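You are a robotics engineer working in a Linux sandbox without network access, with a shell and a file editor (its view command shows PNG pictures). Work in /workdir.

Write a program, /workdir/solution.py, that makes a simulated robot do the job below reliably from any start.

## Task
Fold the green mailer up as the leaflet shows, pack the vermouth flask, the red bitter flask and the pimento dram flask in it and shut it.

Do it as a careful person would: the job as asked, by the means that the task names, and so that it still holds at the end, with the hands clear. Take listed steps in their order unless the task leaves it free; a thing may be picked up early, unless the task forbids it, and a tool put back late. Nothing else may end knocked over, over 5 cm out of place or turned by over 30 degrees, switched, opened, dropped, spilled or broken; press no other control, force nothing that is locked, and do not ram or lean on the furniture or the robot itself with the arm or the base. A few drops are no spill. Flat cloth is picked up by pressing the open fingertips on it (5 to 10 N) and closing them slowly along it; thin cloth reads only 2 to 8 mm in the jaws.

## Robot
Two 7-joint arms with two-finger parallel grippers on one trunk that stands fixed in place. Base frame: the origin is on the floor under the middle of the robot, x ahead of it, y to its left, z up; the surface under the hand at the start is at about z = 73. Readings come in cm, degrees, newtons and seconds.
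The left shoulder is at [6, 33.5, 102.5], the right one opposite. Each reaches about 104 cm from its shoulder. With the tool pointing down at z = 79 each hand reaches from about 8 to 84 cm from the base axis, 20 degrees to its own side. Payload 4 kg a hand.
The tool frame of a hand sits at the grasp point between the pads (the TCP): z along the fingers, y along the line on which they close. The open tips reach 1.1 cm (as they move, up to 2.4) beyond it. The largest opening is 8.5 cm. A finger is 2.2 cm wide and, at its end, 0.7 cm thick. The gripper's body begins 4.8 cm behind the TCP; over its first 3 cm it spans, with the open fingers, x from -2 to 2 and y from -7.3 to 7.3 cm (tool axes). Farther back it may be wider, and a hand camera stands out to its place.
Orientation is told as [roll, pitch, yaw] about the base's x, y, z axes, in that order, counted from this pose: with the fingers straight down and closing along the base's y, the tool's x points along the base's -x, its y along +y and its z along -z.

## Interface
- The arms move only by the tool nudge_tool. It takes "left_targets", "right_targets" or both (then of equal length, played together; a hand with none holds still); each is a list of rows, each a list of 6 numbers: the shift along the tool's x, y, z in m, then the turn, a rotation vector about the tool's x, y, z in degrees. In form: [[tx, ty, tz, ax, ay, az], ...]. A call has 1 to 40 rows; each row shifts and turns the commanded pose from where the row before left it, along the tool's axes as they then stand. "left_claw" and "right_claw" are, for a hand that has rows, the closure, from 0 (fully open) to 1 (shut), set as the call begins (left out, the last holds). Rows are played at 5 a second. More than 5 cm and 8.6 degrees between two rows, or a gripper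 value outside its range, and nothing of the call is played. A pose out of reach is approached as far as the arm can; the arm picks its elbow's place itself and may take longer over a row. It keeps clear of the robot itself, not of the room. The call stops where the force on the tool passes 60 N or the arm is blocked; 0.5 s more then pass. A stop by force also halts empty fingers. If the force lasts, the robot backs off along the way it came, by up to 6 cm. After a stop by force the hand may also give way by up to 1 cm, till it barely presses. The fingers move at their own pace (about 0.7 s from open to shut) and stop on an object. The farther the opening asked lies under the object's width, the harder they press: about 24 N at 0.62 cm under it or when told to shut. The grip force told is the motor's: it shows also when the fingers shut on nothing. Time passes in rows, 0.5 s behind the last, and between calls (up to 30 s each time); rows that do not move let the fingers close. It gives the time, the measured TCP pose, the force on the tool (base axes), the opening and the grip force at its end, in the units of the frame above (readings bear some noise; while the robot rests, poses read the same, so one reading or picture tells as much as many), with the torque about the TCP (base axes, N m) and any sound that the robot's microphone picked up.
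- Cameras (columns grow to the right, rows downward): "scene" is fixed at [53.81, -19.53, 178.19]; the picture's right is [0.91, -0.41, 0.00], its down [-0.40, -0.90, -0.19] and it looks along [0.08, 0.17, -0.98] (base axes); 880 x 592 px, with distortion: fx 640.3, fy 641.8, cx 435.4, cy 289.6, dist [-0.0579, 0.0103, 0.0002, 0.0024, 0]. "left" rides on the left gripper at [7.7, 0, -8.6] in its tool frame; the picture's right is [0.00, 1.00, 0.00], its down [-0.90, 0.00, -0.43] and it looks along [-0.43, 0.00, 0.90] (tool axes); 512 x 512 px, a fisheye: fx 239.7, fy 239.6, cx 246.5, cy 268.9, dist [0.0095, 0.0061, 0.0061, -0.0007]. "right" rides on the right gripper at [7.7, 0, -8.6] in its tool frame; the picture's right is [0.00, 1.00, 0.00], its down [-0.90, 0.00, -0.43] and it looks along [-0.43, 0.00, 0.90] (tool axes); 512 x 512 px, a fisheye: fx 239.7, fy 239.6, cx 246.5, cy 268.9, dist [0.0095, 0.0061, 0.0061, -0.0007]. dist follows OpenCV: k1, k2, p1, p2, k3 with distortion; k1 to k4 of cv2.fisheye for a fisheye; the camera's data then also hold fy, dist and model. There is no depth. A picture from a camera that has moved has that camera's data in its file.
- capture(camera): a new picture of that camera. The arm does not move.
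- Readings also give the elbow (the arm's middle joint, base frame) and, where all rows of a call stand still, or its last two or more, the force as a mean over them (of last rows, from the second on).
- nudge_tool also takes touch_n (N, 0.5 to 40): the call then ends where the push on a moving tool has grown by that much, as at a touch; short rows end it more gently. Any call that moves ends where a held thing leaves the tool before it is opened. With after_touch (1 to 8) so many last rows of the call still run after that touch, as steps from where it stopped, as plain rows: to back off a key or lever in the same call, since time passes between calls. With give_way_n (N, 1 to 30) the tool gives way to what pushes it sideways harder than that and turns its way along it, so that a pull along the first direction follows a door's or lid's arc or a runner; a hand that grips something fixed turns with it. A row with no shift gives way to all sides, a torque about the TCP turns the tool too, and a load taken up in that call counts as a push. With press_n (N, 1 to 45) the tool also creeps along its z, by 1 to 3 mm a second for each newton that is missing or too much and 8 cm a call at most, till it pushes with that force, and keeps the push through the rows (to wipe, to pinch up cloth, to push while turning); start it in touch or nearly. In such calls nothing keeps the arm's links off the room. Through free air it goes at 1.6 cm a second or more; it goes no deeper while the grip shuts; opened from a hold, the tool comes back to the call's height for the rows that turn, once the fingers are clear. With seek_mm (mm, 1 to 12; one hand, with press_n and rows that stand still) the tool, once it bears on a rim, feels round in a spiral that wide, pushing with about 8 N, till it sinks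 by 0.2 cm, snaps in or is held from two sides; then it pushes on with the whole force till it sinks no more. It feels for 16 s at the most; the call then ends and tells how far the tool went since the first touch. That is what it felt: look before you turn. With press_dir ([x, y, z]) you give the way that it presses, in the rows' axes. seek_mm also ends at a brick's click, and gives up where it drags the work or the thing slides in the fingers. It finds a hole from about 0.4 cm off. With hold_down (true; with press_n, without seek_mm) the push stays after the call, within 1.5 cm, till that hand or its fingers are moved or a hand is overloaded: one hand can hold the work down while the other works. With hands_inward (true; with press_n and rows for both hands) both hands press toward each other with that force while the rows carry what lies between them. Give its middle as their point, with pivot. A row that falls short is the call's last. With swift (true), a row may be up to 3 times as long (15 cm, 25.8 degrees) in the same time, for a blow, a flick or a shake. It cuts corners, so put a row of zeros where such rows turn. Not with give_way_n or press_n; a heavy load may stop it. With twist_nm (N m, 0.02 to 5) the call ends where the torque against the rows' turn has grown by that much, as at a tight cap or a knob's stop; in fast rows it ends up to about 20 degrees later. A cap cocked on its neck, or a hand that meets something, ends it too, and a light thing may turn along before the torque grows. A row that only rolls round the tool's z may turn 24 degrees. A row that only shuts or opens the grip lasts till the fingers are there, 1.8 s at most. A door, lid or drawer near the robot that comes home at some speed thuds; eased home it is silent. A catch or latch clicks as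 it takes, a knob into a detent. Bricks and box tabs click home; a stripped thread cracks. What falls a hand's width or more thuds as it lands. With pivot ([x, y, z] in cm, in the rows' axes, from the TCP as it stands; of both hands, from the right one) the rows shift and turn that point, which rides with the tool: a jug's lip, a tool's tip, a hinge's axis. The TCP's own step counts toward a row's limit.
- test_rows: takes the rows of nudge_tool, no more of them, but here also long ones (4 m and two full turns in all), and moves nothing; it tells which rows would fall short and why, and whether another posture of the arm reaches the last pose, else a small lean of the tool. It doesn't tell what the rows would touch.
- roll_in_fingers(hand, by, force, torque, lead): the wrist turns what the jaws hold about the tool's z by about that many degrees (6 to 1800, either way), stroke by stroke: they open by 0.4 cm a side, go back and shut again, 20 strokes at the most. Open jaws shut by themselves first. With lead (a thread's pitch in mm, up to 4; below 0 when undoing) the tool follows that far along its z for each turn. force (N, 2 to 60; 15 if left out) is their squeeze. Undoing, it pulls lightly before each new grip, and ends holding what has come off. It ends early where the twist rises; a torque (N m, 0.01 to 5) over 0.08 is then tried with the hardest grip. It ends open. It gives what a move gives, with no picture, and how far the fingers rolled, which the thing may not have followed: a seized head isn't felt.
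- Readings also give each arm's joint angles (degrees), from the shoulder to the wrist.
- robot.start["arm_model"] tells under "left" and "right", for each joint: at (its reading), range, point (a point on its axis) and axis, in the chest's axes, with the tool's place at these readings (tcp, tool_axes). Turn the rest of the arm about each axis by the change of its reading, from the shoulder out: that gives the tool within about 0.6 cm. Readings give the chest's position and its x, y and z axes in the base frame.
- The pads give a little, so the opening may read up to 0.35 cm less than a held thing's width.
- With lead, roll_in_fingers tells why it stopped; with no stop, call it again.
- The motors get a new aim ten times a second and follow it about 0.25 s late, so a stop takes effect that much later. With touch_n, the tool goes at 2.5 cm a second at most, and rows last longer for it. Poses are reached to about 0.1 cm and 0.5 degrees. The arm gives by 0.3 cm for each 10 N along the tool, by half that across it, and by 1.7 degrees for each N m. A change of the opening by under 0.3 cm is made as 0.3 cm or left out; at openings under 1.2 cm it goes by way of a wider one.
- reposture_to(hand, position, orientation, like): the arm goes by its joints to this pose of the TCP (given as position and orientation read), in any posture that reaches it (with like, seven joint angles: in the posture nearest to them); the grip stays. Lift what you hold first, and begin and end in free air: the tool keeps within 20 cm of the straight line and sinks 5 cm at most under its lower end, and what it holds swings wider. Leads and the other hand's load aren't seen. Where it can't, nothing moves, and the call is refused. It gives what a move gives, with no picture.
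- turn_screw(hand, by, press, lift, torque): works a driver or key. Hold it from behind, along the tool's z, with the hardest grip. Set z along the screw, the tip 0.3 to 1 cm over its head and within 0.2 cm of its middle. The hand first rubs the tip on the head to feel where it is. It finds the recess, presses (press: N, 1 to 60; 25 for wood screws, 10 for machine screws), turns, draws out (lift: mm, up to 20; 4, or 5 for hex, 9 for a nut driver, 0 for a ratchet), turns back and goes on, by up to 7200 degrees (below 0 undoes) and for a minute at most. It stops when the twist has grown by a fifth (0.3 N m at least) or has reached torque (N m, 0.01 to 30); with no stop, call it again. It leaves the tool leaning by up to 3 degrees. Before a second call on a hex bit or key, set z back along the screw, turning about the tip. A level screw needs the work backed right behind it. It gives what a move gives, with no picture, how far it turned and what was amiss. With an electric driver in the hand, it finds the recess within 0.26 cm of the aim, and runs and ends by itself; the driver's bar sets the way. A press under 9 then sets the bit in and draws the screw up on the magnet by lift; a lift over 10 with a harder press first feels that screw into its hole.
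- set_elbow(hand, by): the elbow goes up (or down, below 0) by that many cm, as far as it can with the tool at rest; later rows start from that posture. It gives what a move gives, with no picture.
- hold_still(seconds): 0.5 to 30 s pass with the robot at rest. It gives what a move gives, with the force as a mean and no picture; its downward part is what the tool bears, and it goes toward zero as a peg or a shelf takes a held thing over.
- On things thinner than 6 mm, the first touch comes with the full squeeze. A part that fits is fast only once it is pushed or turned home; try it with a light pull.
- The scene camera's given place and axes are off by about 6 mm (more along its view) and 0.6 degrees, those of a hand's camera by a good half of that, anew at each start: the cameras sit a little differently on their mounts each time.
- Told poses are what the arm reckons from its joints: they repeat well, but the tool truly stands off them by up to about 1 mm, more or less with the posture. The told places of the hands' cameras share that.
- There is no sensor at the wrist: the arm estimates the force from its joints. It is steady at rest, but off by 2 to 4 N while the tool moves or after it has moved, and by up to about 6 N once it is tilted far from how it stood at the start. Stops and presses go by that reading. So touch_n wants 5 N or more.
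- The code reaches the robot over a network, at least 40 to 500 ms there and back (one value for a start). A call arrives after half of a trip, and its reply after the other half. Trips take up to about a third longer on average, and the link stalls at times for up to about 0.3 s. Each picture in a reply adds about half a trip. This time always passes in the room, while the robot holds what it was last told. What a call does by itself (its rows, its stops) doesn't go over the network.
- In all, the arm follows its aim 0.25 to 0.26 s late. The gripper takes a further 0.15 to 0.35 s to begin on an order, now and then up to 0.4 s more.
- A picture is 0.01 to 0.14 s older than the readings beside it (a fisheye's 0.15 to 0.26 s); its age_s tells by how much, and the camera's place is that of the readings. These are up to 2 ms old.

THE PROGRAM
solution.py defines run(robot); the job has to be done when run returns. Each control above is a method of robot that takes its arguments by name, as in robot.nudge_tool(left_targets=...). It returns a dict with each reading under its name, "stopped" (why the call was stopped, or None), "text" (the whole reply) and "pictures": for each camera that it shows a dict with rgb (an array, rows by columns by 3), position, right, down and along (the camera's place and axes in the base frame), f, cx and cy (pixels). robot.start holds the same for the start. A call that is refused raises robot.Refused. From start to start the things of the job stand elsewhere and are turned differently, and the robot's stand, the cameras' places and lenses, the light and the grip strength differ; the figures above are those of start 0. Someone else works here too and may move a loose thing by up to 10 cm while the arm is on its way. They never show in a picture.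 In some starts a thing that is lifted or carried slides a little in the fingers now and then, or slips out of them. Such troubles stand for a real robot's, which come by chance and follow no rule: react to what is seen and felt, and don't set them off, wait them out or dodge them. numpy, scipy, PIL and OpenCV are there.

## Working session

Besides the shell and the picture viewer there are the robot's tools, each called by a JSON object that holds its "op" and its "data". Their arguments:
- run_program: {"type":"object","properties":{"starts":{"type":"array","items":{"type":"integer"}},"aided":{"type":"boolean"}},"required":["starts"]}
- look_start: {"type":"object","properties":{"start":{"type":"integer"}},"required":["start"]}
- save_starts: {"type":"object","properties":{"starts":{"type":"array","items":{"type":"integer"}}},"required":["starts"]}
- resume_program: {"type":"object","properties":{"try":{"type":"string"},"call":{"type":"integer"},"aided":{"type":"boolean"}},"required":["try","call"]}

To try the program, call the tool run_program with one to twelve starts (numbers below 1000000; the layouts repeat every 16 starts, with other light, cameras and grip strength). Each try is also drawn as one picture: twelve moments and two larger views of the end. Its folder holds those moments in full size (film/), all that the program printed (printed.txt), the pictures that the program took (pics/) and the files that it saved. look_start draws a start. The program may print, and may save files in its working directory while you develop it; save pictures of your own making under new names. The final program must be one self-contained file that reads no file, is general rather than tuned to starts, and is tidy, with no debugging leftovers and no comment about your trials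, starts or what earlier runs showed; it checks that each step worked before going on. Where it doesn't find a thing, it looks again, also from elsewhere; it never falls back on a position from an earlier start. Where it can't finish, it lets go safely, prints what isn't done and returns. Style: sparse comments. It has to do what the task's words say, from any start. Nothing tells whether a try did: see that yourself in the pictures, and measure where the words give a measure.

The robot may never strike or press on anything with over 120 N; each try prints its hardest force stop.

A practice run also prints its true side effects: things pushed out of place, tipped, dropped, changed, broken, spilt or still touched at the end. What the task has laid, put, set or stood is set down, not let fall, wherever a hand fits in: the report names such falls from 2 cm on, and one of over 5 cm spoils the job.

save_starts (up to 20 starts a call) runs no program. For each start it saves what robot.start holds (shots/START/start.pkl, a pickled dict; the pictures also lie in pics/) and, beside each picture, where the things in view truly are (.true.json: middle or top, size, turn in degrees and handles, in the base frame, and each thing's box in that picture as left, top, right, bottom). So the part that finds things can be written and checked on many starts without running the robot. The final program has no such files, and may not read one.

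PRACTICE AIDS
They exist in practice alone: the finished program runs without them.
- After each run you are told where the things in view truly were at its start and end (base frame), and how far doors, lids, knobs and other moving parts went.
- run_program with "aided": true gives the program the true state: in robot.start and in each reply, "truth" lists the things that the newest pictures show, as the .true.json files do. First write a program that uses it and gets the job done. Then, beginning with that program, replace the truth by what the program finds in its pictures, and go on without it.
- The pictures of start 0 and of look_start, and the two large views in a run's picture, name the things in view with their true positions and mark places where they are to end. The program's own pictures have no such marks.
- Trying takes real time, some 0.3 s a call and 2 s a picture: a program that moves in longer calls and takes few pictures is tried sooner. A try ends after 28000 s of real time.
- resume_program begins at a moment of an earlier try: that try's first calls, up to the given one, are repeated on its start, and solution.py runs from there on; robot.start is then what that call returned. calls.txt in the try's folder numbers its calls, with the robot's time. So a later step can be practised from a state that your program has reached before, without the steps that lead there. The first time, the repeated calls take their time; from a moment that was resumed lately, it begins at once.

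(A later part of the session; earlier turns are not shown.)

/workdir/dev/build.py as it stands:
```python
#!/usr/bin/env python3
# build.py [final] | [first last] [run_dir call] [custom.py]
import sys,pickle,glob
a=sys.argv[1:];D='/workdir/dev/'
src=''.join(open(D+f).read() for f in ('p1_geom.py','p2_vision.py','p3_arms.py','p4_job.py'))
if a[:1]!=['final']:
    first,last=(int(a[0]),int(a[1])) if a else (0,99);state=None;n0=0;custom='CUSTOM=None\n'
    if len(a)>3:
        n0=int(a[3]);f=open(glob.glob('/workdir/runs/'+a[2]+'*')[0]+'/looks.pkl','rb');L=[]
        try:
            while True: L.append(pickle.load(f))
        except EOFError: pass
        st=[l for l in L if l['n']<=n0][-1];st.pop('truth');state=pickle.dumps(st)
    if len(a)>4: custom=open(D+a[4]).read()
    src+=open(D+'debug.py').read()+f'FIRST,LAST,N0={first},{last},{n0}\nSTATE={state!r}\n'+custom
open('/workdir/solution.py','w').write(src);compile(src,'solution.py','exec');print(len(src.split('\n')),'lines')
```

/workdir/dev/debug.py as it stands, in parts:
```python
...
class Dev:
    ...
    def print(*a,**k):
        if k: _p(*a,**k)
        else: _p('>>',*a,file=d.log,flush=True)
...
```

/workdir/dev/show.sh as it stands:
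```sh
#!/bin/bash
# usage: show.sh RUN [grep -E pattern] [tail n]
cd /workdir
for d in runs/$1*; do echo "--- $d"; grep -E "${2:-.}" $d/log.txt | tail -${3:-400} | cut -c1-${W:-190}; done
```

{"op": "resume_program", "data": {"try": "051_start27", "call": 276, "aided": true}}

```text
start 27: the program ran to its end; ended at 654 s after 130 calls; force stops 0; side effects: none; picture: runs/054_start27/film.png
truly, at the start (base frame, cm): green mailer middle [47.1, 15.0, 73.2], turned -89.0 degrees; vermouth flask middle [33.7, -3.2, 74.1], turned -114.0 degrees; green mailer inside top [47.5, 15.0, 73.3], turned -89.0 degrees; red bitter flask middle [33.7, -14.1, 74.1], turned 62.0 degrees; pimento dram flask middle [51.3, -11.5, 74.1], turned -7.0 degrees; green mailer left outer wall middle [46.8, 27.6, 73.2], turned to 0.0 degrees (shut 90.0, open 0.0); green mailer left wall top middle [46.7, 30.6, 73.2], turned to -0.0 degrees (shut 90.0, open 0.0); green mailer left inner wall middle [46.7, 33.7, 73.2], turned to 0.0 degrees (shut 90.0, open 0.0); green mailer left back ear middle [55.3, 27.2, 73.2], turned to -0.0 degrees (shut 90.0, open 0.0); green mailer left front ear middle [38.3, 26.9, 73.2], turned to -0.0 degrees (shut 90.0, open 0.0); green mailer right inner wall middle [47.5, -3.7, 73.2], turned to 0.0 degrees (shut 90.0, open 0.0); green mailer back wall middle [55.8, 15.2, 73.2], turned to -0.1 degrees (shut 90.0, open 0.0); green mailer front wall middle [38.5, 14.8, 73.2], turned to -0.0 degrees (shut 90.0, open 0.0); green mailer left lid wing middle [64.1, 26.1, 73.1], turned to 0.0 degrees (shut 90.0, open 0.0); green mailer right wall top middle [47.4, -0.7, 73.2], turned to -0.0 degrees (shut 90.0, open 0.0); green mailer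 lid middle [64.2, 15.3, 73.1], turned to 0.0 degrees (shut 90.0, open 0.0)
truly, at the end (base frame, cm): green mailer middle [45.1, 13.2, 73.1], turned -90.0 degrees; vermouth flask middle [45.2, 18.6, 74.4], turned -88.0 degrees; green mailer inside top [45.5, 13.2, 73.3], turned -90.0 degrees; red bitter flask middle [45.6, 7.4, 74.4], turned -90.0 degrees; pimento dram flask middle [45.5, 12.9, 74.4], turned -90.0 degrees; green mailer left lid wing middle [51.2, 24.0, 84.5], turned to -0.2 degrees (shut 90.0, open 0.0); green mailer right lid wing middle [51.3, 2.6, 84.5], turned to 0.2 degrees (shut 90.0, open 0.0); green mailer left wall top middle [45.1, 22.8, 78.6], turned to 92.6 degrees (shut 90.0, open 0.0); green mailer right wall top middle [45.2, 3.7, 78.6], turned to 92.7 degrees (shut 90.0, open 0.0); green mailer left outer wall middle [45.1, 23.1, 75.9], turned to 89.5 degrees (shut 90.0, open 0.0); green mailer left inner wall middle [45.1, 22.4, 75.9], turned to 86.7 degrees (shut 90.0, open 0.0); green mailer right outer wall middle [45.2, 3.4, 75.9], turned to 89.5 degrees (shut 90.0, open 0.0); green mailer right inner wall middle [45.2, 4.1, 75.9], turned to 86.6 degrees (shut 90.0, open 0.0); green mailer tuck flap middle [51.3, 13.3, 92.5], turned to 1.0 degrees (shut 90.0, open 0.0); green mailer lid middle [51.2, 13.3, 84.4], turned to -0.6 degrees (shut 90.0, open 0.0); green mailer front wall middle [39.3, 13.2, 75.9], turned to 90.5 degrees (shut 90.0, open 0.0)
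truly, parts that move: green mailer left outer wall turns from 90 (shut) to 0 (open) degrees: 0 at the start, -0.1 to 90.5 on the way, 89.5 at the end; green mailer left wall top turns from 90 (shut) to 0 (open) degrees: -0 at the start, -0 to 99.4 on the way, 92.6 at the end; green mailer left inner wall turns from 90 (shut) to 0 (open) degrees: 0 at the start, 0 to 109.3 on the way, 86.7 at the end; green mailer left back ear turns from 90 (shut) to 0 (open) degrees: -0 at the start, -1.6 to 157.2 on the way, 89.5 at the end; green mailer left front ear turns from 90 (shut) to 0 (open) degrees: -0 at the start, -0 to 154.5 on the way, 89.5 at the end; green mailer right inner wall turns from 90 (shut) to 0 (open) degrees: 0 at the start, 0 to 110.4 on the way, 86.6 at the end; green mailer back wall turns from 90 (shut) to 0 (open) degrees: -0.1 at the start, -0.1 to 135.1 on the way, 89.4 at the end; green mailer front wall turns from 90 (shut) to 0 (open) degrees: -0 at the start, -0 to 133.7 on the way, 90.5 at the end
```

```bash
cd /workdir; W=140 dev/show.sh 054 '>>|##|==|[VRP]\(|STOP|TOUCH|box\('
```

```text
--- runs/054_start27
277 look:714 cap lfe=90 lbe=90 lo=90 lt=93 li=87 rfe=90 ro=90 rt=93 ri=87 box(45.1,13.5,73.1 y-90 t0) V(35.7,-24.4,74.1 y-90 t0) R(63.7,-14.
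## look n=279 t=0 sup 0.97 err 0.32,-0.24,0.5 lt 52/93 li 64/87
==== step 7 from call 279 [-83, 79, -104, 114, 41, 64, 158] [-47, 52, -87, 128, 56, 19, 117]
>> {}
289 h:1620 r 37.8,-10.7,6.2 f0,-0,-2 w4.0 g28 | V(35.6,-24.5,77.3 y-90 t0) 
290 h:1620 r 26.5,-2.5,6.2 f-0,-1,-2 w4.0 g28 | V(43.7,-13.3,77.2 y-89 t0) 
## look n=293 t=514 sup 0.97 err 0.36,-0.30,0.4 
>> INJECT drop 1
295 h:1619 r -3.7,-0.6,6.8 f0,-1,-0 w4.0 g28 | V(45.3,17.3,77.9 y-59 t0) 
296 h:1619 r -3.7,-0.6,6.8 f0,-1,0 w4.6 | V(45.3,17.3,74.4 y-60 t0) 
>> vermouth flask: the flask is not in the jaws
## look n=304 t=528 sup 0.98 err 0.29,-0.22,0.5 
>> {}
317 h:1620 r -3.6,-0.4,10.3 f-1,-1,-1 w4.0 g27 | V(45.3,17.1,81.6 y-60 t0) 
318 h:1620 r 26.5,-2.4,10.4 f-0,-2,-2 w4.0 g27 | V(43.6,-13.2,81.7 y-89 t0) 
## look n=321 t=551 sup 0.96 err 0.34,-0.20,0.4 
323 h:1620 r -3.8,-0.5,5.4 f-1,-1,-1 w4.0 g28 | V(45.3,17.0,76.7 y-90 t0) 
324 set_down:1044 r -3.9,-0.5,3.1 f-0,-1,-0 w4.0 g27 | V(45.3,17.1,74.4 y-90 t0) TOUCH
>> {'vermouth': -3.8}
335 h:1620 r 28.1,17.6,6.2 f0,-2,-1 w4.0 g27 | R(63.8,-14.8,77.3 y-90 t0) 
336 h:1620 r 26.5,-2.6,6.2 f1,-1,-1 w4.0 g27 | R(43.6,-13.3,77.3 y-89 t0) 
## look n=339 t=575 sup 0.97 err 0.37,-0.20,0.4 
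>> INJECT drop 3
341 h:1619 r 18.0,-2.5,6.5 f0,-1,-1 w4.0 g27 | R(43.6,-4.8,77.6 y-89 t0) 
342 h:1619 r 18.0,-2.6,6.5 f0,-2,-0 w4.6 | R(43.6,-4.8,74.1 y-83 t0) 
>> red bitter flask: the flask is not in the jaws
## look n=350 t=585 sup 0.98 err 0.36,-0.14,0.4 
>> {'vermouth': -3.8}
363 h:1620 r 18.3,-2.4,6.2 f-2,-0,-2 w4.0 g28 | R(43.7,-5.0,77.3 y-83 t0) 
364 h:1620 r 26.6,-2.4,6.2 f-0,-1,-1 w4.0 g28 | R(43.7,-13.3,77.3 y-90 t0) 
## look n=367 t=604 sup 0.97 err 0.37,-0.21,0.4 
369 h:1620 r 3.9,-0.4,5.2 f-1,-1,-1 w4.0 g28 | R(45.6,9.4,76.4 y-90 t0) 
370 set_down:1044 r 3.8,-0.4,3.3 f-0,-1,-1 w4.0 g28 | R(45.6,9.4,74.4 y-90 t0) TOUCH
371 set_down:1052 r 3.9,-0.4,3.2 f-1,-0,-1 w4.4 | box(45.1,13.2,73.1 y-90 t0) 
>> {'vermouth': -3.7, 'red bitter': 3.9}
377 spread:1113 r 0.2,-0.9,3.2 f-1,-1,1 w4.3 | V(45.2,18.6,74.4 y-88 t0) R(45.6,7.5,74.4 y-90 t0) 
>> {'vermouth': -5.4, 'red bitter': 5.8}
387 h:1620 r 34.3,4.8,6.2 f-0,-1,-2 w4.0 g28 | P(51.2,-21.0,77.3 y-90 t0) 
388 h:1620 r 26.6,-2.5,6.2 f-1,-1,-1 w4.0 g28 | P(43.8,-13.3,77.3 y-90 t0) 
## look n=391 t=634 sup 0.96 err 0.39,-0.20,0.3 
>> INJECT drop 5
393 h:1619 r 0.2,-0.7,7.4 f-0,-1,-1 w4.0 g28 | P(45.5,12.9,78.5 y-90 t0) 
394 h:1619 r 0.2,-0.7,7.4 f-0,-1,-0 w4.6 | P(45.5,12.9,74.4 y-90 t0) 
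>> pimento dram flask: the flask is not in the jaws
## look n=402 t=647 sup 0.98 err 0.32,-0.13,0.4 
>> {'vermouth': -5.4, 'red bitter': 5.7, 'pimento dram': 0.3}
==== END at 406
```

```bash
cd /workdir; cp dev/p4_job.py dev/p4_job.v054; dev/build.py final; awk 'length>110' solution.py | wc -l; python3 -m pyflakes solution.py 2>&1 | head; python3 - <<'EOF'
import ast,re
s=open('/workdir/solution.py').read();t=ast.parse(s)
names=[n.name for n in ast.walk(t) if isinstance(n,(ast.FunctionDef,ast.ClassDef))]+[x.id for n in t.body if isinstance(n,ast.Assign) for g in n.targets for x in ast.walk(g) if isinstance(x,ast.Name)]
print('unused:',[n for n in names if len(re.findall(r'\b'+n+r'\b',s))<2])
EOF
grep -n "print(" solution.py; md5sum solution.py
```

```text
1517 lines
0
python3.13: No module named pyflakes
unused: []
372:def footprint(state):
383:    bare = cv2.morphologyEx(bare | footprint(state), cv2.MORPH_CLOSE, np.ones((17, 17), np.uint8))
540:            print(refusal)
743:                print(trouble)
862:                print(trouble)
911:                print(trouble)
953:        mask = np.max([footprint(state) for state in drag_path(self.box, self.site)], axis=0)
1080:            print(f"{kind} flask: {trouble}")
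1512:        print(f"Stopped, as {trouble}. Not done: {', '.join(steps)}.")
1516:            print(f"The hands are not clear: {refusal}")
aecc5503154f6d7ea5ab8ec61b9fef78  solution.py
```

{"op": "run_program", "data": {"starts": [100,101,102,103,104,105,106,107,108,109,110,111], "aided": false}}

```text
start 100: the program ran to its end; ended at 762 s after 445 calls; force stops 0; side effects: none; picture: runs/055_start100/film.png
truly, at the start (base frame, cm): green mailer middle [45.1, 28.2, 73.2], turned 21.0 degrees; vermouth flask middle [47.0, -16.5, 74.1], turned 95.0 degrees; green mailer inside top [45.0, 28.6, 73.3], turned 21.0 degrees; red bitter flask middle [35.9, -0.2, 74.1], turned -81.0 degrees; pimento dram flask middle [52.6, -2.8, 74.1], turned -92.0 degrees; green mailer right outer wall middle [56.9, 32.7, 73.2], turned to 0.0 degrees (shut 90.0, open 0.0); green mailer right wall top middle [59.8, 33.8, 73.2], turned to -0.0 degrees (shut 90.0, open 0.0); green mailer right back ear middle [53.4, 40.5, 73.2], turned to -0.0 degrees (shut 90.0, open 0.0); green mailer right inner wall middle [62.6, 34.9, 73.2], turned to 0.0 degrees (shut 90.0, open 0.0); green mailer right front ear middle [59.5, 24.6, 73.2], turned to -0.0 degrees (shut 90.0, open 0.0); green mailer back wall middle [42.1, 36.3, 73.2], turned to -0.1 degrees (shut 90.0, open 0.0); green mailer front wall middle [48.2, 20.2, 73.2], turned to -0.0 degrees (shut 90.0, open 0.0); leaflet middle [78.6, 26.6, 86.3], turned -93.0 degrees; green mailer right lid wing middle [49.0, 48.2, 73.1], turned to 0.0 degrees (shut 90.0, open 0.0); green mailer lid middle [39.0, 44.2, 73.1], turned to 0.0 degrees (shut 90.0, open 0.0); green mailer left outer wall middle [33.4,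 23.7, 73.2], turned to 0.0 degrees (shut 90.0, open 0.0)
truly, at the end (base frame, cm): green mailer left wall top middle [38.3, 27.9, 78.6], turned to 92.3 degrees (shut 90.0, open 0.0); green mailer right wall top middle [40.2, 8.9, 78.6], turned to 92.7 degrees (shut 90.0, open 0.0); green mailer left outer wall middle [38.3, 28.2, 75.9], turned to 89.5 degrees (shut 90.0, open 0.0); green mailer left lid wing middle [38.3, 26.9, 76.4], turned to 93.1 degrees (shut 90.0, open 0.0); green mailer left inner wall middle [38.3, 27.5, 75.9], turned to 87.0 degrees (shut 90.0, open 0.0); green mailer right outer wall middle [40.2, 8.6, 75.9], turned to 89.5 degrees (shut 90.0, open 0.0); green mailer right lid wing middle [40.1, 9.9, 76.4], turned to 94.0 degrees (shut 90.0, open 0.0); green mailer right inner wall middle [40.2, 9.3, 75.9], turned to 86.6 degrees (shut 90.0, open 0.0); green mailer lid middle [39.3, 18.4, 78.4], turned to 90.9 degrees (shut 90.0, open 0.0); green mailer front wall middle [33.3, 17.8, 75.9], turned to 89.0 degrees (shut 90.0, open 0.0); green mailer tuck flap middle [33.6, 17.8, 75.8], turned to 88.6 degrees (shut 90.0, open 0.0); green mailer back wall middle [45.1, 19.0, 75.9], turned to 91.4 degrees (shut 90.0, open 0.0)
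truly, parts that move: green mailer right outer wall turns from 90 (shut) to 0 (open) degrees: 0 at the start, -0.1 to 90.6 on the way, 89.5 at the end; green mailer right wall top turns from 90 (shut) to 0 (open) degrees: -0 at the start, -0.1 to 97.9 on the way, 92.7 at the end; green mailer right back ear turns from 90 (shut) to 0 (open) degrees: -0 at the start, -1.3 to 162.8 on the way, 90.1 at the end; green mailer right inner wall turns from 90 (shut) to 0 (open) degrees: 0 at the start, 0 to 109.7 on the way, 86.6 at the end; green mailer right front ear turns from 90 (shut) to 0 (open) degrees: -0 at the start, -0 to 161 on the way, 89.5 at the end; green mailer back wall turns from 90 (shut) to 0 (open) degrees: -0.1 at the start, -0.1 to 135.4 on the way, 91.4 at the end; green mailer front wall turns from 90 (shut) to 0 (open) degrees: -0 at the start, -0.2 to 132.7 on the way, 89 at the end; green mailer right lid wing turns from 90 (shut) to 0 (open) degrees: 0 at the start, 0 to 160 on the way, 94 at the end
the mailer is not seen as expected

start 101: the program ran to its end; ended at 763 s after 395 calls; force stops 0; side effects: none; picture: runs/055_start101/film.png
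truly, at the start (base frame, cm): green mailer middle [31.8, 4.0, 73.2], turned -91.0 degrees; vermouth flask middle [27.8, -17.6, 74.4], turned 39.0 degrees; green mailer inside top [32.2, 3.9, 73.3], turned -91.0 degrees; red bitter flask middle [41.3, -31.2, 74.1], turned 80.0 degrees; pimento dram flask middle [47.4, -20.8, 74.1], turned 16.0 degrees; green mailer left lid wing middle [49.2, 14.4, 73.2], turned to 0.0 degrees (shut 90.0, open 0.0); green mailer left back ear middle [40.5, 15.9, 73.2], turned to 0.0 degrees (shut 90.0, open 0.0); green mailer lid middle [48.9, 3.7, 73.2], turned to 0.0 degrees (shut 90.0, open 0.0); green mailer back wall middle [40.5, 3.8, 73.2], turned to -0.0 degrees (shut 90.0, open 0.0); green mailer tuck flap middle [57.1, 3.5, 73.1], turned to 0.0 degrees (shut 90.0, open 0.0); green mailer left outer wall middle [32.0, 16.6, 73.2], turned to -0.0 degrees (shut 90.0, open 0.0); green mailer left wall top middle [32.0, 19.6, 73.2], turned to -0.0 degrees (shut 90.0, open 0.0); green mailer right lid wing middle [48.9, -7.0, 73.2], turned to 0.0 degrees (shut 90.0, open 0.0); green mailer left inner wall middle [32.1, 22.7, 73.2], turned to -0.0 degrees (shut 90.0, open 0.0); green mailer right back ear middle [40.1, -8.3, 73.2], turned to -0.0 degrees (shut 90.0, open 0.0); green mailer left front ear middle [23.5, 16.2, 73.1], turned to -0.0 degrees (shut 90.0, open 0.0)
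truly, at the end (base frame, cm): green mailer right wall top middle [42.3, 6.1, 78.6], turned to 92.7 degrees (shut 90.0, open 0.0); green mailer left wall top middle [41.2, 25.1, 78.6], turned to 92.6 degrees (shut 90.0, open 0.0); green mailer right outer wall middle [42.3, 5.7, 75.9], turned to 89.5 degrees (shut 90.0, open 0.0); green mailer right lid wing middle [42.2, 7.0, 76.4], turned to 93.3 degrees (shut 90.0, open 0.0); green mailer right inner wall middle [42.3, 6.4, 75.9], turned to 86.6 degrees (shut 90.0, open 0.0); green mailer left outer wall middle [41.2, 25.4, 75.9], turned to 89.5 degrees (shut 90.0, open 0.0); green mailer left lid wing middle [41.2, 24.2, 76.4], turned to 93.0 degrees (shut 90.0, open 0.0); green mailer left inner wall middle [41.3, 24.7, 75.9], turned to 86.7 degrees (shut 90.0, open 0.0); green mailer lid middle [41.8, 15.6, 78.4], turned to 91.0 degrees (shut 90.0, open 0.0); green mailer front wall middle [35.8, 15.2, 75.9], turned to 89.1 degrees (shut 90.0, open 0.0); green mailer back wall middle [47.6, 15.9, 75.9], turned to 91.3 degrees (shut 90.0, open 0.0); leaflet middle [81.0, 3.4, 86.3], turned -88.0 degrees
truly, parts that move: green mailer left lid wing turns from 90 (shut) to 0 (open) degrees: 0 at the start, -0.1 to 158.3 on the way, 93 at the end; green mailer left back ear turns from 90 (shut) to 0 (open) degrees: 0 at the start, -1.8 to 156.9 on the way, 89.5 at the end; green mailer lid turns from 90 (shut) to 0 (open) degrees: 0 at the start, -6.6 to 91 on the way, 91 at the end; green mailer back wall turns from 90 (shut) to 0 (open) degrees: -0 at the start, -0 to 135.2 on the way, 91.3 at the end; green mailer tuck flap turns from 90 (shut) to 0 (open) degrees: 0 at the start, 0 to 120.1 on the way, 88.6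 at the end; green mailer left outer wall turns from 90 (shut) to 0 (open) degrees: -0 at the start, -0 to 90.5 on the way, 89.5 at the end; green mailer left wall top turns from 90 (shut) to 0 (open) degrees: -0 at the start, -0 to 99.3 on the way, 92.6 at the end; green mailer right lid wing turns from 90 (shut) to 0 (open) degrees: 0 at the start, 0 to 159.2 on the way, 93.3 at the end

start 102: the program ran to its end; ended at 806 s after 425 calls; force stops 0; side effects: none; picture: runs/055_start102/film.png
truly, at the start (base frame, cm): green mailer middle [40.3, 20.4, 73.1], turned -64.0 degrees; vermouth flask middle [38.3, -4.8, 74.1], turned 139.0 degrees; green mailer inside top [40.7, 20.6, 73.3], turned -64.0 degrees; red bitter flask middle [33.9, -22.0, 74.1], turned -115.0 degrees; pimento dram flask middle [49.0, -14.7, 74.1], turned 130.0 degrees; green mailer lid middle [55.7, 27.9, 73.1], turned to -0.0 degrees (shut 90.0, open 0.0); green mailer left lid wing middle [51.2, 37.6, 73.1], turned to 0.0 degrees (shut 90.0, open 0.0); green mailer back wall middle [48.1, 24.2, 73.1], turned to -0.0 degrees (shut 90.0, open 0.0); green mailer tuck flap middle [63.1, 31.5, 73.1], turned to -0.0 degrees (shut 90.0, open 0.0); green mailer left back ear middle [42.7, 35.0, 73.1], turned to 0.0 degrees (shut 90.0, open 0.0); green mailer right lid wing middle [60.6, 18.4, 73.1], turned to 0.0 degrees (shut 90.0, open 0.0); green mailer left outer wall middle [34.8, 31.8, 73.1], turned to -0.0 degrees (shut 90.0, open 0.0); green mailer right back ear middle [53.3, 13.3, 73.1], turned to 0.0 degrees (shut 90.0, open 0.0); green mailer left wall top middle [33.5, 34.5, 73.1], turned to 0.0 degrees (shut 90.0, open 0.0); green mailer left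 inner wall middle [32.1, 37.3, 73.1], turned to 0.0 degrees (shut 90.0, open 0.0); green mailer right outer wall middle [45.8, 9.1, 73.1], turned to -0.0 degrees (shut 90.0, open 0.0)
truly, at the end (base frame, cm): green mailer middle [44.3, 14.2, 73.1], turned -83.0 degrees; green mailer left wall top middle [43.1, 23.7, 78.6], turned to 92.6 degrees (shut 90.0, open 0.0); green mailer right wall top middle [45.5, 4.8, 78.6], turned to 92.6 degrees (shut 90.0, open 0.0); green mailer left outer wall middle [43.1, 24.0, 75.9], turned to 89.5 degrees (shut 90.0, open 0.0); green mailer left lid wing middle [43.2, 22.7, 76.4], turned to 93.2 degrees (shut 90.0, open 0.0); green mailer left inner wall middle [43.2, 23.3, 75.9], turned to 86.7 degrees (shut 90.0, open 0.0); green mailer right outer wall middle [45.5, 4.4, 75.9], turned to 89.5 degrees (shut 90.0, open 0.0); green mailer right lid wing middle [45.3, 5.7, 76.4], turned to 93.2 degrees (shut 90.0, open 0.0); green mailer right inner wall middle [45.4, 5.1, 75.9], turned to 86.6 degrees (shut 90.0, open 0.0); green mailer lid middle [44.4, 14.2, 78.4], turned to 91.1 degrees (shut 90.0, open 0.0); green mailer front wall middle [38.4, 13.5, 75.9], turned to 89.2 degrees (shut 90.0, open 0.0); green mailer tuck flap middle [38.7, 13.5, 75.8], turned to 88.5 degrees (shut 90.0, open 0.0); green mailer back wall middle [50.1, 14.9, 75.9], turned to 91.2 degrees (shut 90.0, open 0.0)
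truly, parts that move: green mailer lid turns from 90 (shut) to 0 (open) degrees: -0 at the start, -5.5 to 91.1 on the way, 91.1 at the end; green mailer left lid wing turns from 90 (shut) to 0 (open) degrees: 0 at the start, -0.4 to 159.4 on the way, 93.2 at the end; green mailer back wall turns from 90 (shut) to 0 (open) degrees: -0 at the start, -0 to 135.5 on the way, 91.2 at the end; green mailer tuck flap turns from 90 (shut) to 0 (open) degrees: -0 at the start, -0 to 118.2 on the way, 88.5 at the end; green mailer left back ear turns from 90 (shut) to 0 (open) degrees: 0 at the start, -2.3 to 154 on the way, 89.5 at the end; green mailer right lid wing turns from 90 (shut) to 0 (open) degrees: 0 at the start, 0 to 159.2 on the way, 93.2 at the end; green mailer left outer wall turns from 90 (shut) to 0 (open) degrees: -0 at the start, -0 to 90.5 on the way, 89.5 at the end; green mailer right back ear turns from 90 (shut) to 0 (open) degrees: 0 at the start, -1.3 to 154.9 on the way, 90.1 at the end
vermouth flask: the flask is not in the jaws

start 103: the program ran to its end; ended at 710 s after 419 calls; force stops 0; side effects: none; picture: runs/055_start103/film.png
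truly, at the start (base frame, cm): green mailer middle [41.5, 22.2, 73.1], turned -82.0 degrees; vermouth flask middle [27.0, -9.0, 74.1], turned -82.0 degrees; green mailer inside top [41.8, 22.2, 73.3], turned -82.0 degrees; red bitter flask middle [36.1, -23.9, 74.1], turned -45.0 degrees; pimento dram flask middle [49.4, -8.9, 74.1], turned -17.0 degrees; green mailer back wall middle [50.0, 23.4, 73.1], turned to -0.0 degrees (shut 90.0, open 0.0); green mailer lid middle [58.4, 24.6, 73.1], turned to -0.0 degrees (shut 90.0, open 0.0); green mailer right back ear middle [51.6, 11.4, 73.1], turned to 0.0 degrees (shut 90.0, open 0.0); green mailer left back ear middle [48.1, 35.4, 73.1], turned to 0.0 degrees (shut 90.0, open 0.0); green mailer right lid wing middle [60.1, 14.1, 73.1], turned to 0.0 degrees (shut 90.0, open 0.0); green mailer right outer wall middle [43.3, 9.7, 73.1], turned to -0.0 degrees (shut 90.0, open 0.0); green mailer left lid wing middle [57.0, 35.3, 73.1], turned to 0.0 degrees (shut 90.0, open 0.0); green mailer left outer wall middle [39.6, 34.6, 73.1], turned to -0.0 degrees (shut 90.0, open 0.0); green mailer right wall top middle [43.7, 6.6, 73.1], turned to 0.0 degrees (shut 90.0, open 0.0); green mailer front wall middle [32.9, 20.9, 73.1], turned to 0.0 degrees (shut 90.0, open 0.0); green mailer tuck flap middle [66.5, 25.8, 73.1], turned to -0.0 degrees (shut 90.0, open 0.0)
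truly, at the end (base frame, cm): green mailer left wall top middle [42.0, 27.7, 78.6], turned to 93.1 degrees (shut 90.0, open 0.0); green mailer right wall top middle [42.7, 8.6, 78.6], turned to 92.6 degrees (shut 90.0, open 0.0); green mailer left outer wall middle [42.0, 28.0, 75.9], turned to 89.5 degrees (shut 90.0, open 0.0); green mailer right outer wall middle [42.7, 8.3, 75.9], turned to 89.5 degrees (shut 90.0, open 0.0); green mailer left lid wing middle [42.0, 26.7, 76.4], turned to 94.5 degrees (shut 90.0, open 0.0); green mailer left inner wall middle [42.1, 27.3, 75.9], turned to 86.1 degrees (shut 90.0, open 0.0); green mailer right lid wing middle [42.7, 9.6, 76.4], turned to 93.2 degrees (shut 90.0, open 0.0); green mailer right inner wall middle [42.7, 9.0, 75.9], turned to 86.6 degrees (shut 90.0, open 0.0); green mailer lid middle [42.4, 18.2, 78.4], turned to 91.0 degrees (shut 90.0, open 0.0); green mailer front wall middle [36.4, 17.9, 75.9], turned to 89.1 degrees (shut 90.0, open 0.0); green mailer tuck flap middle [36.7, 18.0, 75.8], turned to 88.6 degrees (shut 90.0, open 0.0); green mailer back wall middle [48.2, 18.4, 75.9], turned to 91.3 degrees (shut 90.0, open 0.0)
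truly, parts that move: green mailer back wall turns from 90 (shut) to 0 (open) degrees: -0 at the start, -0 to 135 on the way, 91.3 at the end; green mailer lid turns from 90 (shut) to 0 (open) degrees: -0 at the start, -8.3 to 91 on the way, 91 at the end; green mailer right back ear turns from 90 (shut) to 0 (open) degrees: 0 at the start, -1.4 to 164.1 on the way, 89.5 at the end; green mailer left back ear turns from 90 (shut) to 0 (open) degrees: 0 at the start, -1.5 to 157.1 on the way, 89.5 at the end; green mailer right lid wing turns from 90 (shut) to 0 (open) degrees: 0 at the start, 0 to 158.3 on the way, 93.2 at the end; green mailer right outer wall turns from 90 (shut) to 0 (open) degrees: -0 at the start, -0 to 90.6 on the way, 89.5 at the end; green mailer left lid wing turns from 90 (shut) to 0 (open) degrees: 0 at the start, -0.4 to 162 on the way, 94.5 at the end; green mailer left outer wall turns from 90 (shut) to 0 (open) degrees: -0 at the start, -0 to 90.5 on the way, 89.5 at the end

start 104: the program ran to its end; ended at 760 s after 467 calls; force stops 0; side effects: none; picture: runs/055_start104/film.png
truly, at the start (base frame, cm): green mailer middle [46.5, 9.2, 73.2], turned -126.0 degrees; vermouth flask middle [37.1, -14.1, 74.2], turned -4.0 degrees; green mailer inside top [46.8, 8.9, 73.3], turned -126.0 degrees; red bitter flask middle [60.5, -10.8, 74.4], turned -115.0 degrees; pimento dram flask middle [61.8, -21.7, 74.1], turned 57.0 degrees; green mailer left outer wall middle [53.8, 19.4, 73.2], turned to -0.0 degrees (shut 90.0, open 0.0); green mailer left wall top middle [55.7, 21.9, 73.2], turned to -0.0 degrees (shut 90.0, open 0.0); green mailer left front ear middle [46.6, 23.9, 73.2], turned to -0.0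 degrees (shut 90.0, open 0.0); green mailer left inner wall middle [57.4, 24.3, 73.2], turned to -0.0 degrees (shut 90.0, open 0.0); green mailer left back ear middle [60.5, 14.0, 73.2], turned to -0.0 degrees (shut 90.0, open 0.0); green mailer front wall middle [39.5, 14.2, 73.2], turned to -0.0 degrees (shut 90.0, open 0.0); green mailer back wall middle [53.5, 4.1, 73.2], turned to 0.0 degrees (shut 90.0, open 0.0); green mailer right lid wing middle [54.2, -9.7, 73.1], turned to 0.0 degrees (shut 90.0, open 0.0); green mailer left lid wing middle [66.7, 7.7, 73.1], turned to 0.0 degrees (shut 90.0, open 0.0); green mailer right back ear middle [46.3, -5.6, 73.2], turned to 0.0 degrees (shut 90.0, open 0.0); green mailer lid middle [60.3, -0.9, 73.1], turned to -0.0 degrees (shut 90.0, open 0.0)
truly, at the end (base frame, cm): green mailer left wall top middle [44.7, 22.8, 78.6], turned to 92.6 degrees (shut 90.0, open 0.0); green mailer right wall top middle [44.3, 3.7, 78.6], turned to 93.1 degrees (shut 90.0, open 0.0); green mailer left outer wall middle [44.7, 23.1, 75.9], turned to 89.5 degrees (shut 90.0, open 0.0); green mailer right outer wall middle [44.3, 3.4, 75.9], turned to 89.5 degrees (shut 90.0, open 0.0); green mailer left lid wing middle [44.7, 21.8, 76.4], turned to 93.1 degrees (shut 90.0, open 0.0); green mailer left inner wall middle [44.7, 22.4, 75.9], turned to 86.6 degrees (shut 90.0, open 0.0); green mailer right lid wing middle [44.3, 4.6, 76.4], turned to 92.8 degrees (shut 90.0, open 0.0); green mailer right inner wall middle [44.3, 4.1, 75.9], turned to 86.1 degrees (shut 90.0, open 0.0); green mailer lid middle [44.6, 13.2, 78.4], turned to 91.1 degrees (shut 90.0, open 0.0); green mailer front wall middle [38.6, 13.4, 75.9], turned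 to 89.3 degrees (shut 90.0, open 0.0); green mailer tuck flap middle [38.9, 13.4, 75.8], turned to 88.4 degrees (shut 90.0, open 0.0); green mailer back wall middle [50.4, 13.1, 75.9], turned to 91.2 degrees (shut 90.0, open 0.0)
truly, parts that move: green mailer left outer wall turns from 90 (shut) to 0 (open) degrees: -0 at the start, -0 to 90.5 on the way, 89.5 at the end; green mailer left wall top turns from 90 (shut) to 0 (open) degrees: -0 at the start, -0.1 to 98.9 on the way, 92.6 at the end; green mailer left front ear turns from 90 (shut) to 0 (open) degrees: -0 at the start, -0 to 153.5 on the way, 89.5 at the end; green mailer left inner wall turns from 90 (shut) to 0 (open) degrees: -0 at the start, -0 to 108.6 on the way, 86.6 at the end; green mailer left back ear turns from 90 (shut) to 0 (open) degrees: -0 at the start, -2 to 156.8 on the way, 89.5 at the end; green mailer front wall turns from 90 (shut) to 0 (open) degrees: -0 at the start, -0 to 130 on the way, 89.3 at the end; green mailer back wall turns from 90 (shut) to 0 (open) degrees: 0 at the start, 0 to 135.3 on the way, 91.2 at the end; green mailer right lid wing turns from 90 (shut) to 0 (open) degrees: 0 at the start, 0 to 158 on the way, 92.8 at the end
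vermouth flask: the flask is not in the jaws
red bitter flask: the flask is not in the jaws

start 105: the program ran to its end; ended at 827 s after 431 calls; force stops 0; side effects: none; picture: runs/055_start105/film.png
truly, at the start (base frame, cm): green mailer middle [34.4, 23.2, 73.2], turned -111.0 degrees; vermouth flask middle [39.1, -4.1, 74.1], turned 148.0 degrees; green mailer inside top [34.7, 23.0, 73.3], turned -111.0 degrees; red bitter flask middle [37.5, -16.7, 74.1], turned -71.0 degrees; pimento dram flask middle [25.8, -5.5, 74.1], turned -36.0 degrees; green mailer left lid wing middle [54.4, 27.0, 73.1], turned to 0.0 degrees (shut 90.0, open 0.0); green mailer left back ear middle [46.7, 31.4, 73.2], turned to -0.0 degrees (shut 90.0, open 0.0); green mailer left wall top middle [40.0, 37.8, 73.2], turned to -0.0 degrees (shut 90.0, open 0.0); green mailer left inner wall middle [41.1, 40.6, 73.2], turned to 0.0 degrees (shut 90.0, open 0.0); green mailer left outer wall middle [38.9, 34.9, 73.2], turned to 0.0 degrees (shut 90.0, open 0.0); green mailer lid middle [50.4, 17.0, 73.1], turned to 0.0 degrees (shut 90.0, open 0.0); green mailer back wall middle [42.5, 20.1, 73.2], turned to -0.1 degrees (shut 90.0, open 0.0); green mailer tuck flap middle [58.0, 14.1, 73.2], turned to -0.0 degrees (shut 90.0, open 0.0); green mailer left front ear middle [30.8, 37.5, 73.2], turned to -0.0 degrees (shut 90.0, open 0.0); green mailer right lid wing middle [46.7, 7.0, 73.1], turned to 0.0 degrees (shut 90.0, open 0.0); green mailer front wall middle [26.3, 26.3, 73.2], turned to -0.0 degrees (shut 90.0, open 0.0)
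truly, at the end (base frame, cm): green mailer left wall top middle [44.8, 23.3, 78.6], turned to 92.6 degrees (shut 90.0, open 0.0); green mailer right wall top middle [44.3, 4.3, 78.6], turned to 93.1 degrees (shut 90.0, open 0.0); green mailer left outer wall middle [44.8, 23.6, 75.9], turned to 89.5 degrees (shut 90.0, open 0.0); green mailer left lid wing middle [44.8, 22.3, 76.4], turned to 94.9 degrees (shut 90.0, open 0.0); green mailer left inner wall middle [44.8, 22.9, 75.9], turned to 86.7 degrees (shut 90.0, open 0.0); green mailer right outer wall middle [44.3, 3.9, 75.9], turned to 89.5 degrees (shut 90.0, open 0.0); green mailer right lid wing middle [44.3, 5.2, 76.4], turned to 94.6 degrees (shut 90.0, open 0.0); green mailer right inner wall middle [44.4, 4.6, 75.9], turned to 86.2 degrees (shut 90.0, open 0.0); green mailer lid middle [44.6, 13.8, 78.4], turned to 91.0 degrees (shut 90.0, open 0.0); green mailer front wall middle [38.7, 13.9, 75.9], turned to 89.1 degrees (shut 90.0, open 0.0); green mailer back wall middle [50.4, 13.6, 75.9], turned to 91.3 degrees (shut 90.0, open 0.0)
truly, parts that move: green mailer left lid wing turns from 90 (shut) to 0 (open) degrees: 0 at the start, -0.2 to 162.4 on the way, 94.9 at the end; green mailer left back ear turns from 90 (shut) to 0 (open) degrees: -0 at the start, -2 to 159 on the way, 89.5 at the end; green mailer left wall top turns from 90 (shut) to 0 (open) degrees: -0 at the start, -0.1 to 99.3 on the way, 92.6 at the end; green mailer left inner wall turns from 90 (shut) to 0 (open) degrees: 0 at the start, 0 to 109.6 on the way, 86.7 at the end; green mailer left outer wall turns from 90 (shut) to 0 (open) degrees: 0 at the start, -0.1 to 90.5 on the way, 89.5 at the end; green mailer lid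 turns from 90 (shut) to 0 (open) degrees: 0 at the start, -7.6 to 91 on the way, 91 at the end; green mailer back wall turns from 90 (shut) to 0 (open) degrees: -0.1 at the start, -0.1 to 135.3 on the way, 91.3 at the end; green mailer tuck flap turns from 90 (shut) to 0 (open) degrees: -0 at the start, -0 to 120.1 on the way, 88.6 at the end

start 106: the program ran to its end; ended at 713 s after 435 calls; force stops 0; side effects: none; picture: runs/055_start106/film.png
truly, at the start (base frame, cm): green mailer middle [42.4, 12.7, 73.2], turned -72.0 degrees; vermouth flask middle [40.4, -4.3, 74.4], turned -95.0 degrees; green mailer inside top [42.7, 12.8, 73.3], turned -72.0 degrees; red bitter flask middle [34.0, -14.1, 74.1], turned -118.0 degrees; pimento dram flask middle [56.2, -8.3, 74.1], turned -45.0 degrees; green mailer right inner wall middle [48.1, -5.1, 73.1], turned to 0.0 degrees (shut 90.0, open 0.0); green mailer left back ear middle [46.8, 26.8, 73.2], turned to 0.0 degrees (shut 90.0, open 0.0); green mailer right wall top middle [47.1, -2.2, 73.1], turned to -0.0 degrees (shut 90.0, open 0.0); green mailer left lid wing middle [55.6, 28.2, 73.1], turned to 0.0 degrees (shut 90.0, open 0.0); green mailer left outer wall middle [38.5, 24.7, 73.2], turned to -0.0 degrees (shut 90.0, open 0.0); green mailer left wall top middle [37.6, 27.7, 73.2], turned to -0.0 degrees (shut 90.0, open 0.0); green mailer left inner wall middle [36.7, 30.5, 73.2], turned to -0.0 degrees (shut 90.0, open 0.0); green mailer back wall middle [50.6, 15.3, 73.2], turned to -0.0 degrees (shut 90.0, open 0.0); green mailer right outer wall middle [46.2, 0.7, 73.1], turned to -0.0 degrees (shut 90.0, open 0.0); green mailer lid middle [58.7, 17.9, 73.2],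 turned to 0.0 degrees (shut 90.0, open 0.0); green mailer right back ear middle [54.2, 3.8, 73.2], turned to -0.0 degrees (shut 90.0, open 0.0)
truly, at the end (base frame, cm): green mailer left wall top middle [42.8, 22.9, 78.6], turned to 92.7 degrees (shut 90.0, open 0.0); green mailer right wall top middle [44.8, 3.9, 78.6], turned to 92.6 degrees (shut 90.0, open 0.0); green mailer left outer wall middle [42.7, 23.2, 75.9], turned to 89.5 degrees (shut 90.0, open 0.0); green mailer left lid wing middle [42.8, 21.9, 76.4], turned to 93.6 degrees (shut 90.0, open 0.0); green mailer left inner wall middle [42.8, 22.5, 75.9], turned to 86.6 degrees (shut 90.0, open 0.0); green mailer right outer wall middle [44.8, 3.6, 75.9], turned to 89.5 degrees (shut 90.0, open 0.0); green mailer right lid wing middle [44.7, 4.9, 76.4], turned to 94.0 degrees (shut 90.0, open 0.0); green mailer right inner wall middle [44.7, 4.3, 75.9], turned to 86.6 degrees (shut 90.0, open 0.0); green mailer lid middle [43.8, 13.4, 78.4], turned to 91.0 degrees (shut 90.0, open 0.0); green mailer front wall middle [37.9, 12.8, 75.9], turned to 89.1 degrees (shut 90.0, open 0.0); green mailer tuck flap middle [38.2, 12.8, 75.8], turned to 88.6 degrees (shut 90.0, open 0.0); green mailer back wall middle [49.6, 14.0, 75.9], turned to 91.3 degrees (shut 90.0, open 0.0); leaflet middle [82.2, 29.5, 86.3], turned -90.0 degrees
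truly, parts that move: green mailer right inner wall turns from 90 (shut) to 0 (open) degrees: 0 at the start, 0 to 109.1 on the way, 86.6 at the end; green mailer left back ear turns from 90 (shut) to 0 (open) degrees: 0 at the start, -1.7 to 155.4 on the way, 89.5 at the end; green mailer right wall top turns from 90 (shut) to 0 (open) degrees: -0 at the start, -0.1 to 98.8 on the way, 92.6 at the end; green mailer left lid wing turns from 90 (shut) to 0 (open) degrees: 0 at the start, -0.4 to 160.3 on the way, 93.6 at the end; green mailer left outer wall turns from 90 (shut) to 0 (open) degrees: -0 at the start, -0 to 90.5 on the way, 89.5 at the end; green mailer left wall top turns from 90 (shut) to 0 (open) degrees: -0 at the start, -0.1 to 99.4 on the way, 92.7 at the end; green mailer left inner wall turns from 90 (shut) to 0 (open) degrees: -0 at the start, -0 to 109.2 on the way, 86.6 at the end; green mailer back wall turns from 90 (shut) to 0 (open) degrees: -0 at the start, -0 to 135.1 on the way, 91.3 at the end

start 107: the program ran to its end; ended at 758 s after 437 calls; force stops 0; side effects: none; picture: runs/055_start107/film.png
truly, at the start (base frame, cm): green mailer middle [47.1, 14.9, 73.2], turned -89.0 degrees; vermouth flask middle [33.7, -3.2, 74.1], turned -114.0 degrees; green mailer inside top [47.5, 15.0, 73.3], turned -89.0 degrees; red bitter flask middle [33.7, -14.1, 74.1], turned 62.0 degrees; pimento dram flask middle [51.3, -11.6, 74.1], turned -7.0 degrees; green mailer left back ear middle [55.4, 27.2, 73.2], turned to -0.0 degrees (shut 90.0, open 0.0); green mailer left wall top middle [46.8, 30.6, 73.2], turned to -0.0 degrees (shut 90.0, open 0.0); green mailer left outer wall middle [46.8, 27.5,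 73.2], turned to 0.0 degrees (shut 90.0, open 0.0); green mailer left inner wall middle [46.7, 33.7, 73.2], turned to 0.0 degrees (shut 90.0, open 0.0); green mailer left lid wing middle [64.2, 26.0, 73.1], turned to 0.0 degrees (shut 90.0, open 0.0); green mailer right inner wall middle [47.5, -3.8, 73.2], turned to 0.0 degrees (shut 90.0, open 0.0); green mailer right wall top middle [47.4, -0.7, 73.2], turned to -0.0 degrees (shut 90.0, open 0.0); green mailer back wall middle [55.8, 15.1, 73.2], turned to -0.1 degrees (shut 90.0, open 0.0); green mailer left front ear middle [38.3, 26.9, 73.2], turned to -0.0 degrees (shut 90.0, open 0.0); green mailer right outer wall middle [47.4, 2.4, 73.2], turned to 0.0 degrees (shut 90.0, open 0.0); green mailer right back ear middle [55.9, 3.0, 73.2], turned to -0.0 degrees (shut 90.0, open 0.0)
truly, at the end (base frame, cm): green mailer middle [44.9, 13.6, 73.1], turned -86.0 degrees; green mailer left wall top middle [44.3, 23.1, 78.6], turned to 92.6 degrees (shut 90.0, open 0.0); green mailer right wall top middle [45.5, 4.1, 78.6], turned to 92.6 degrees (shut 90.0, open 0.0); green mailer left outer wall middle [44.2, 23.4, 75.9], turned to 89.5 degrees (shut 90.0, open 0.0); green mailer left lid wing middle [44.3, 22.2, 76.4], turned to 93.5 degrees (shut 90.0, open 0.0); green mailer left inner wall middle [44.3, 22.7, 75.9], turned to 86.7 degrees (shut 90.0, open 0.0); green mailer right outer wall middle [45.5, 3.8, 75.9], turned to 89.5 degrees (shut 90.0, open 0.0); green mailer right lid wing middle [45.4, 5.0, 76.4], turned to 93.9 degrees (shut 90.0, open 0.0); green mailer right inner wall middle [45.4, 4.5, 75.9], turned to 86.6 degrees (shut 90.0, open 0.0); green mailer lid middle [44.9, 13.6, 78.4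], turned to 91.0 degrees (shut 90.0, open 0.0); green mailer front wall middle [38.9, 13.2, 75.9], turned to 89.1 degrees (shut 90.0, open 0.0); green mailer tuck flap middle [39.2, 13.2, 75.8], turned to 88.6 degrees (shut 90.0, open 0.0); green mailer back wall middle [50.7, 14.0, 75.9], turned to 91.3 degrees (shut 90.0, open 0.0)
truly, parts that move: green mailer left back ear turns from 90 (shut) to 0 (open) degrees: -0 at the start, -1.8 to 158.7 on the way, 89.5 at the end; green mailer left wall top turns from 90 (shut) to 0 (open) degrees: -0 at the start, -0.1 to 99.4 on the way, 92.6 at the end; green mailer left outer wall turns from 90 (shut) to 0 (open) degrees: 0 at the start, -0.1 to 90.5 on the way, 89.5 at the end; green mailer left inner wall turns from 90 (shut) to 0 (open) degrees: 0 at the start, 0 to 110.4 on the way, 86.7 at the end; green mailer left lid wing turns from 90 (shut) to 0 (open) degrees: 0 at the start, -0.4 to 159.7 on the way, 93.5 at the end; green mailer right inner wall turns from 90 (shut) to 0 (open) degrees: 0 at the start, 0 to 110.5 on the way, 86.6 at the end; green mailer right wall top turns from 90 (shut) to 0 (open) degrees: -0 at the start, -0.1 to 97.8 on the way, 92.6 at the end; green mailer back wall turns from 90 (shut) to 0 (open) degrees: -0.1 at the start, -0.1 to 135.2 on the way, 91.3 at the end
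red bitter flask: the flask is not in the jaws

start 108: the program ran to its end; ended at 802 s after 428 calls; force stops 0; side effects: none; picture: runs/055_start108/film.png
truly, at the start (base frame, cm): green mailer middle [43.6, 14.4, 73.2], turned -122.0 degrees; vermouth flask middle [40.2, -19.8, 74.1], turned 145.0 degrees; green mailer inside top [44.0, 14.2, 73.3], turned -122.0 degrees; red bitter flask middle [53.8, -7.1, 74.4], turned -6.0 degrees; pimento dram flask middle [53.4, -20.1, 74.1], turned 127.0 degrees; green mailer left outer wall middle [50.3, 25.2, 73.2], turned to 0.0 degrees (shut 90.0, open 0.0); green mailer left wall top middle [51.9, 27.8, 73.2], turned to 0.0 degrees (shut 90.0, open 0.0); green mailer left back ear middle [57.2, 20.2, 73.2], turned to -0.0 degrees (shut 90.0, open 0.0); green mailer left inner wall middle [53.5, 30.3, 73.2], turned to 0.0 degrees (shut 90.0, open 0.0); green mailer left front ear middle [42.8, 29.2, 73.1], turned to 0.0 degrees (shut 90.0, open 0.0); green mailer back wall middle [51.0, 9.9, 73.2], turned to -0.0 degrees (shut 90.0, open 0.0); green mailer front wall middle [36.3, 19.0, 73.2], turned to 0.0 degrees (shut 90.0, open 0.0); green mailer left lid wing middle [64.0, 14.4, 73.2], turned to -0.0 degrees (shut 90.0, open 0.0); green mailer right lid wing middle [52.7, -3.8, 73.1], turned to -0.0 degrees (shut 90.0, open 0.0); green mailer lid middle [58.2, 5.4, 73.2], turned to -0.0 degrees (shut 90.0, open 0.0); green mailer right back ear middle [44.5, -0.3, 73.2], turned to -0.0 degrees (shut 90.0, open 0.0)
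truly, at the end (base frame, cm): green mailer left wall top middle [43.3, 26.1, 78.6], turned to 92.7 degrees (shut 90.0, open 0.0); green mailer right wall top middle [43.1, 7.0, 78.6], turned to 92.9 degrees (shut 90.0, open 0.0); green mailer left outer wall middle [43.3, 26.4, 75.9], turned to 89.5 degrees (shut 90.0, open 0.0); green mailer left lid wing middle [43.2, 25.1, 76.4], turned to 93.9 degrees (shut 90.0, open 0.0); green mailer left inner wall middle [43.2, 25.7, 75.9], turned to 86.5 degrees (shut 90.0, open 0.0); green mailer right outer wall middle [43.1, 6.7, 75.9], turned to 89.5 degrees (shut 90.0, open 0.0); green mailer right lid wing middle [43.1, 8.0, 76.4], turned to 95.0 degrees (shut 90.0, open 0.0); green mailer right inner wall middle [43.1, 7.4, 75.9], turned to 86.4 degrees (shut 90.0, open 0.0); green mailer lid middle [43.2, 16.6, 78.4], turned to 91.1 degrees (shut 90.0, open 0.0); green mailer front wall middle [37.2, 16.6, 75.9], turned to 89.3 degrees (shut 90.0, open 0.0); green mailer tuck flap middle [37.5, 16.6, 75.8], turned to 88.4 degrees (shut 90.0, open 0.0); green mailer back wall middle [49.0, 16.5, 75.9], turned to 91.2 degrees (shut 90.0, open 0.0)
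truly, parts that move: green mailer left outer wall turns from 90 (shut) to 0 (open) degrees: 0 at the start, 0 to 90.5 on the way, 89.5 at the end; green mailer left wall top turns from 90 (shut) to 0 (open) degrees: 0 at the start, -0.1 to 99.4 on the way, 92.7 at the end; green mailer left back ear turns from 90 (shut) to 0 (open) degrees: -0 at the start, -2.2 to 157.7 on the way, 89.5 at the end; green mailer left inner wall turns from 90 (shut) to 0 (open) degrees: 0 at the start, 0 to 110 on the way, 86.5 at the end; green mailer left front ear turns from 90 (shut) to 0 (open) degrees: 0 at the start, 0 to 152.3 on the way, 89.5 at the end; green mailer back wall turns from 90 (shut) to 0 (open) degrees: -0 at the start, -0 to 135.4 on the way, 91.2 at the end; green mailer front wall turns from 90 (shut) to 0 (open) degrees: 0 at the start, 0 to 132.7 on the way, 89.3 at the end; green mailer left lid wing turns from 90 (shut) to 0 (open) degrees: -0 at the start, -0.4 to 161.3 on the way, 93.9 at the end

start 109: the program ran to its end; ended at 740 s after 398 calls; force stops 0; side effects: none; picture: runs/055_start109/film.png
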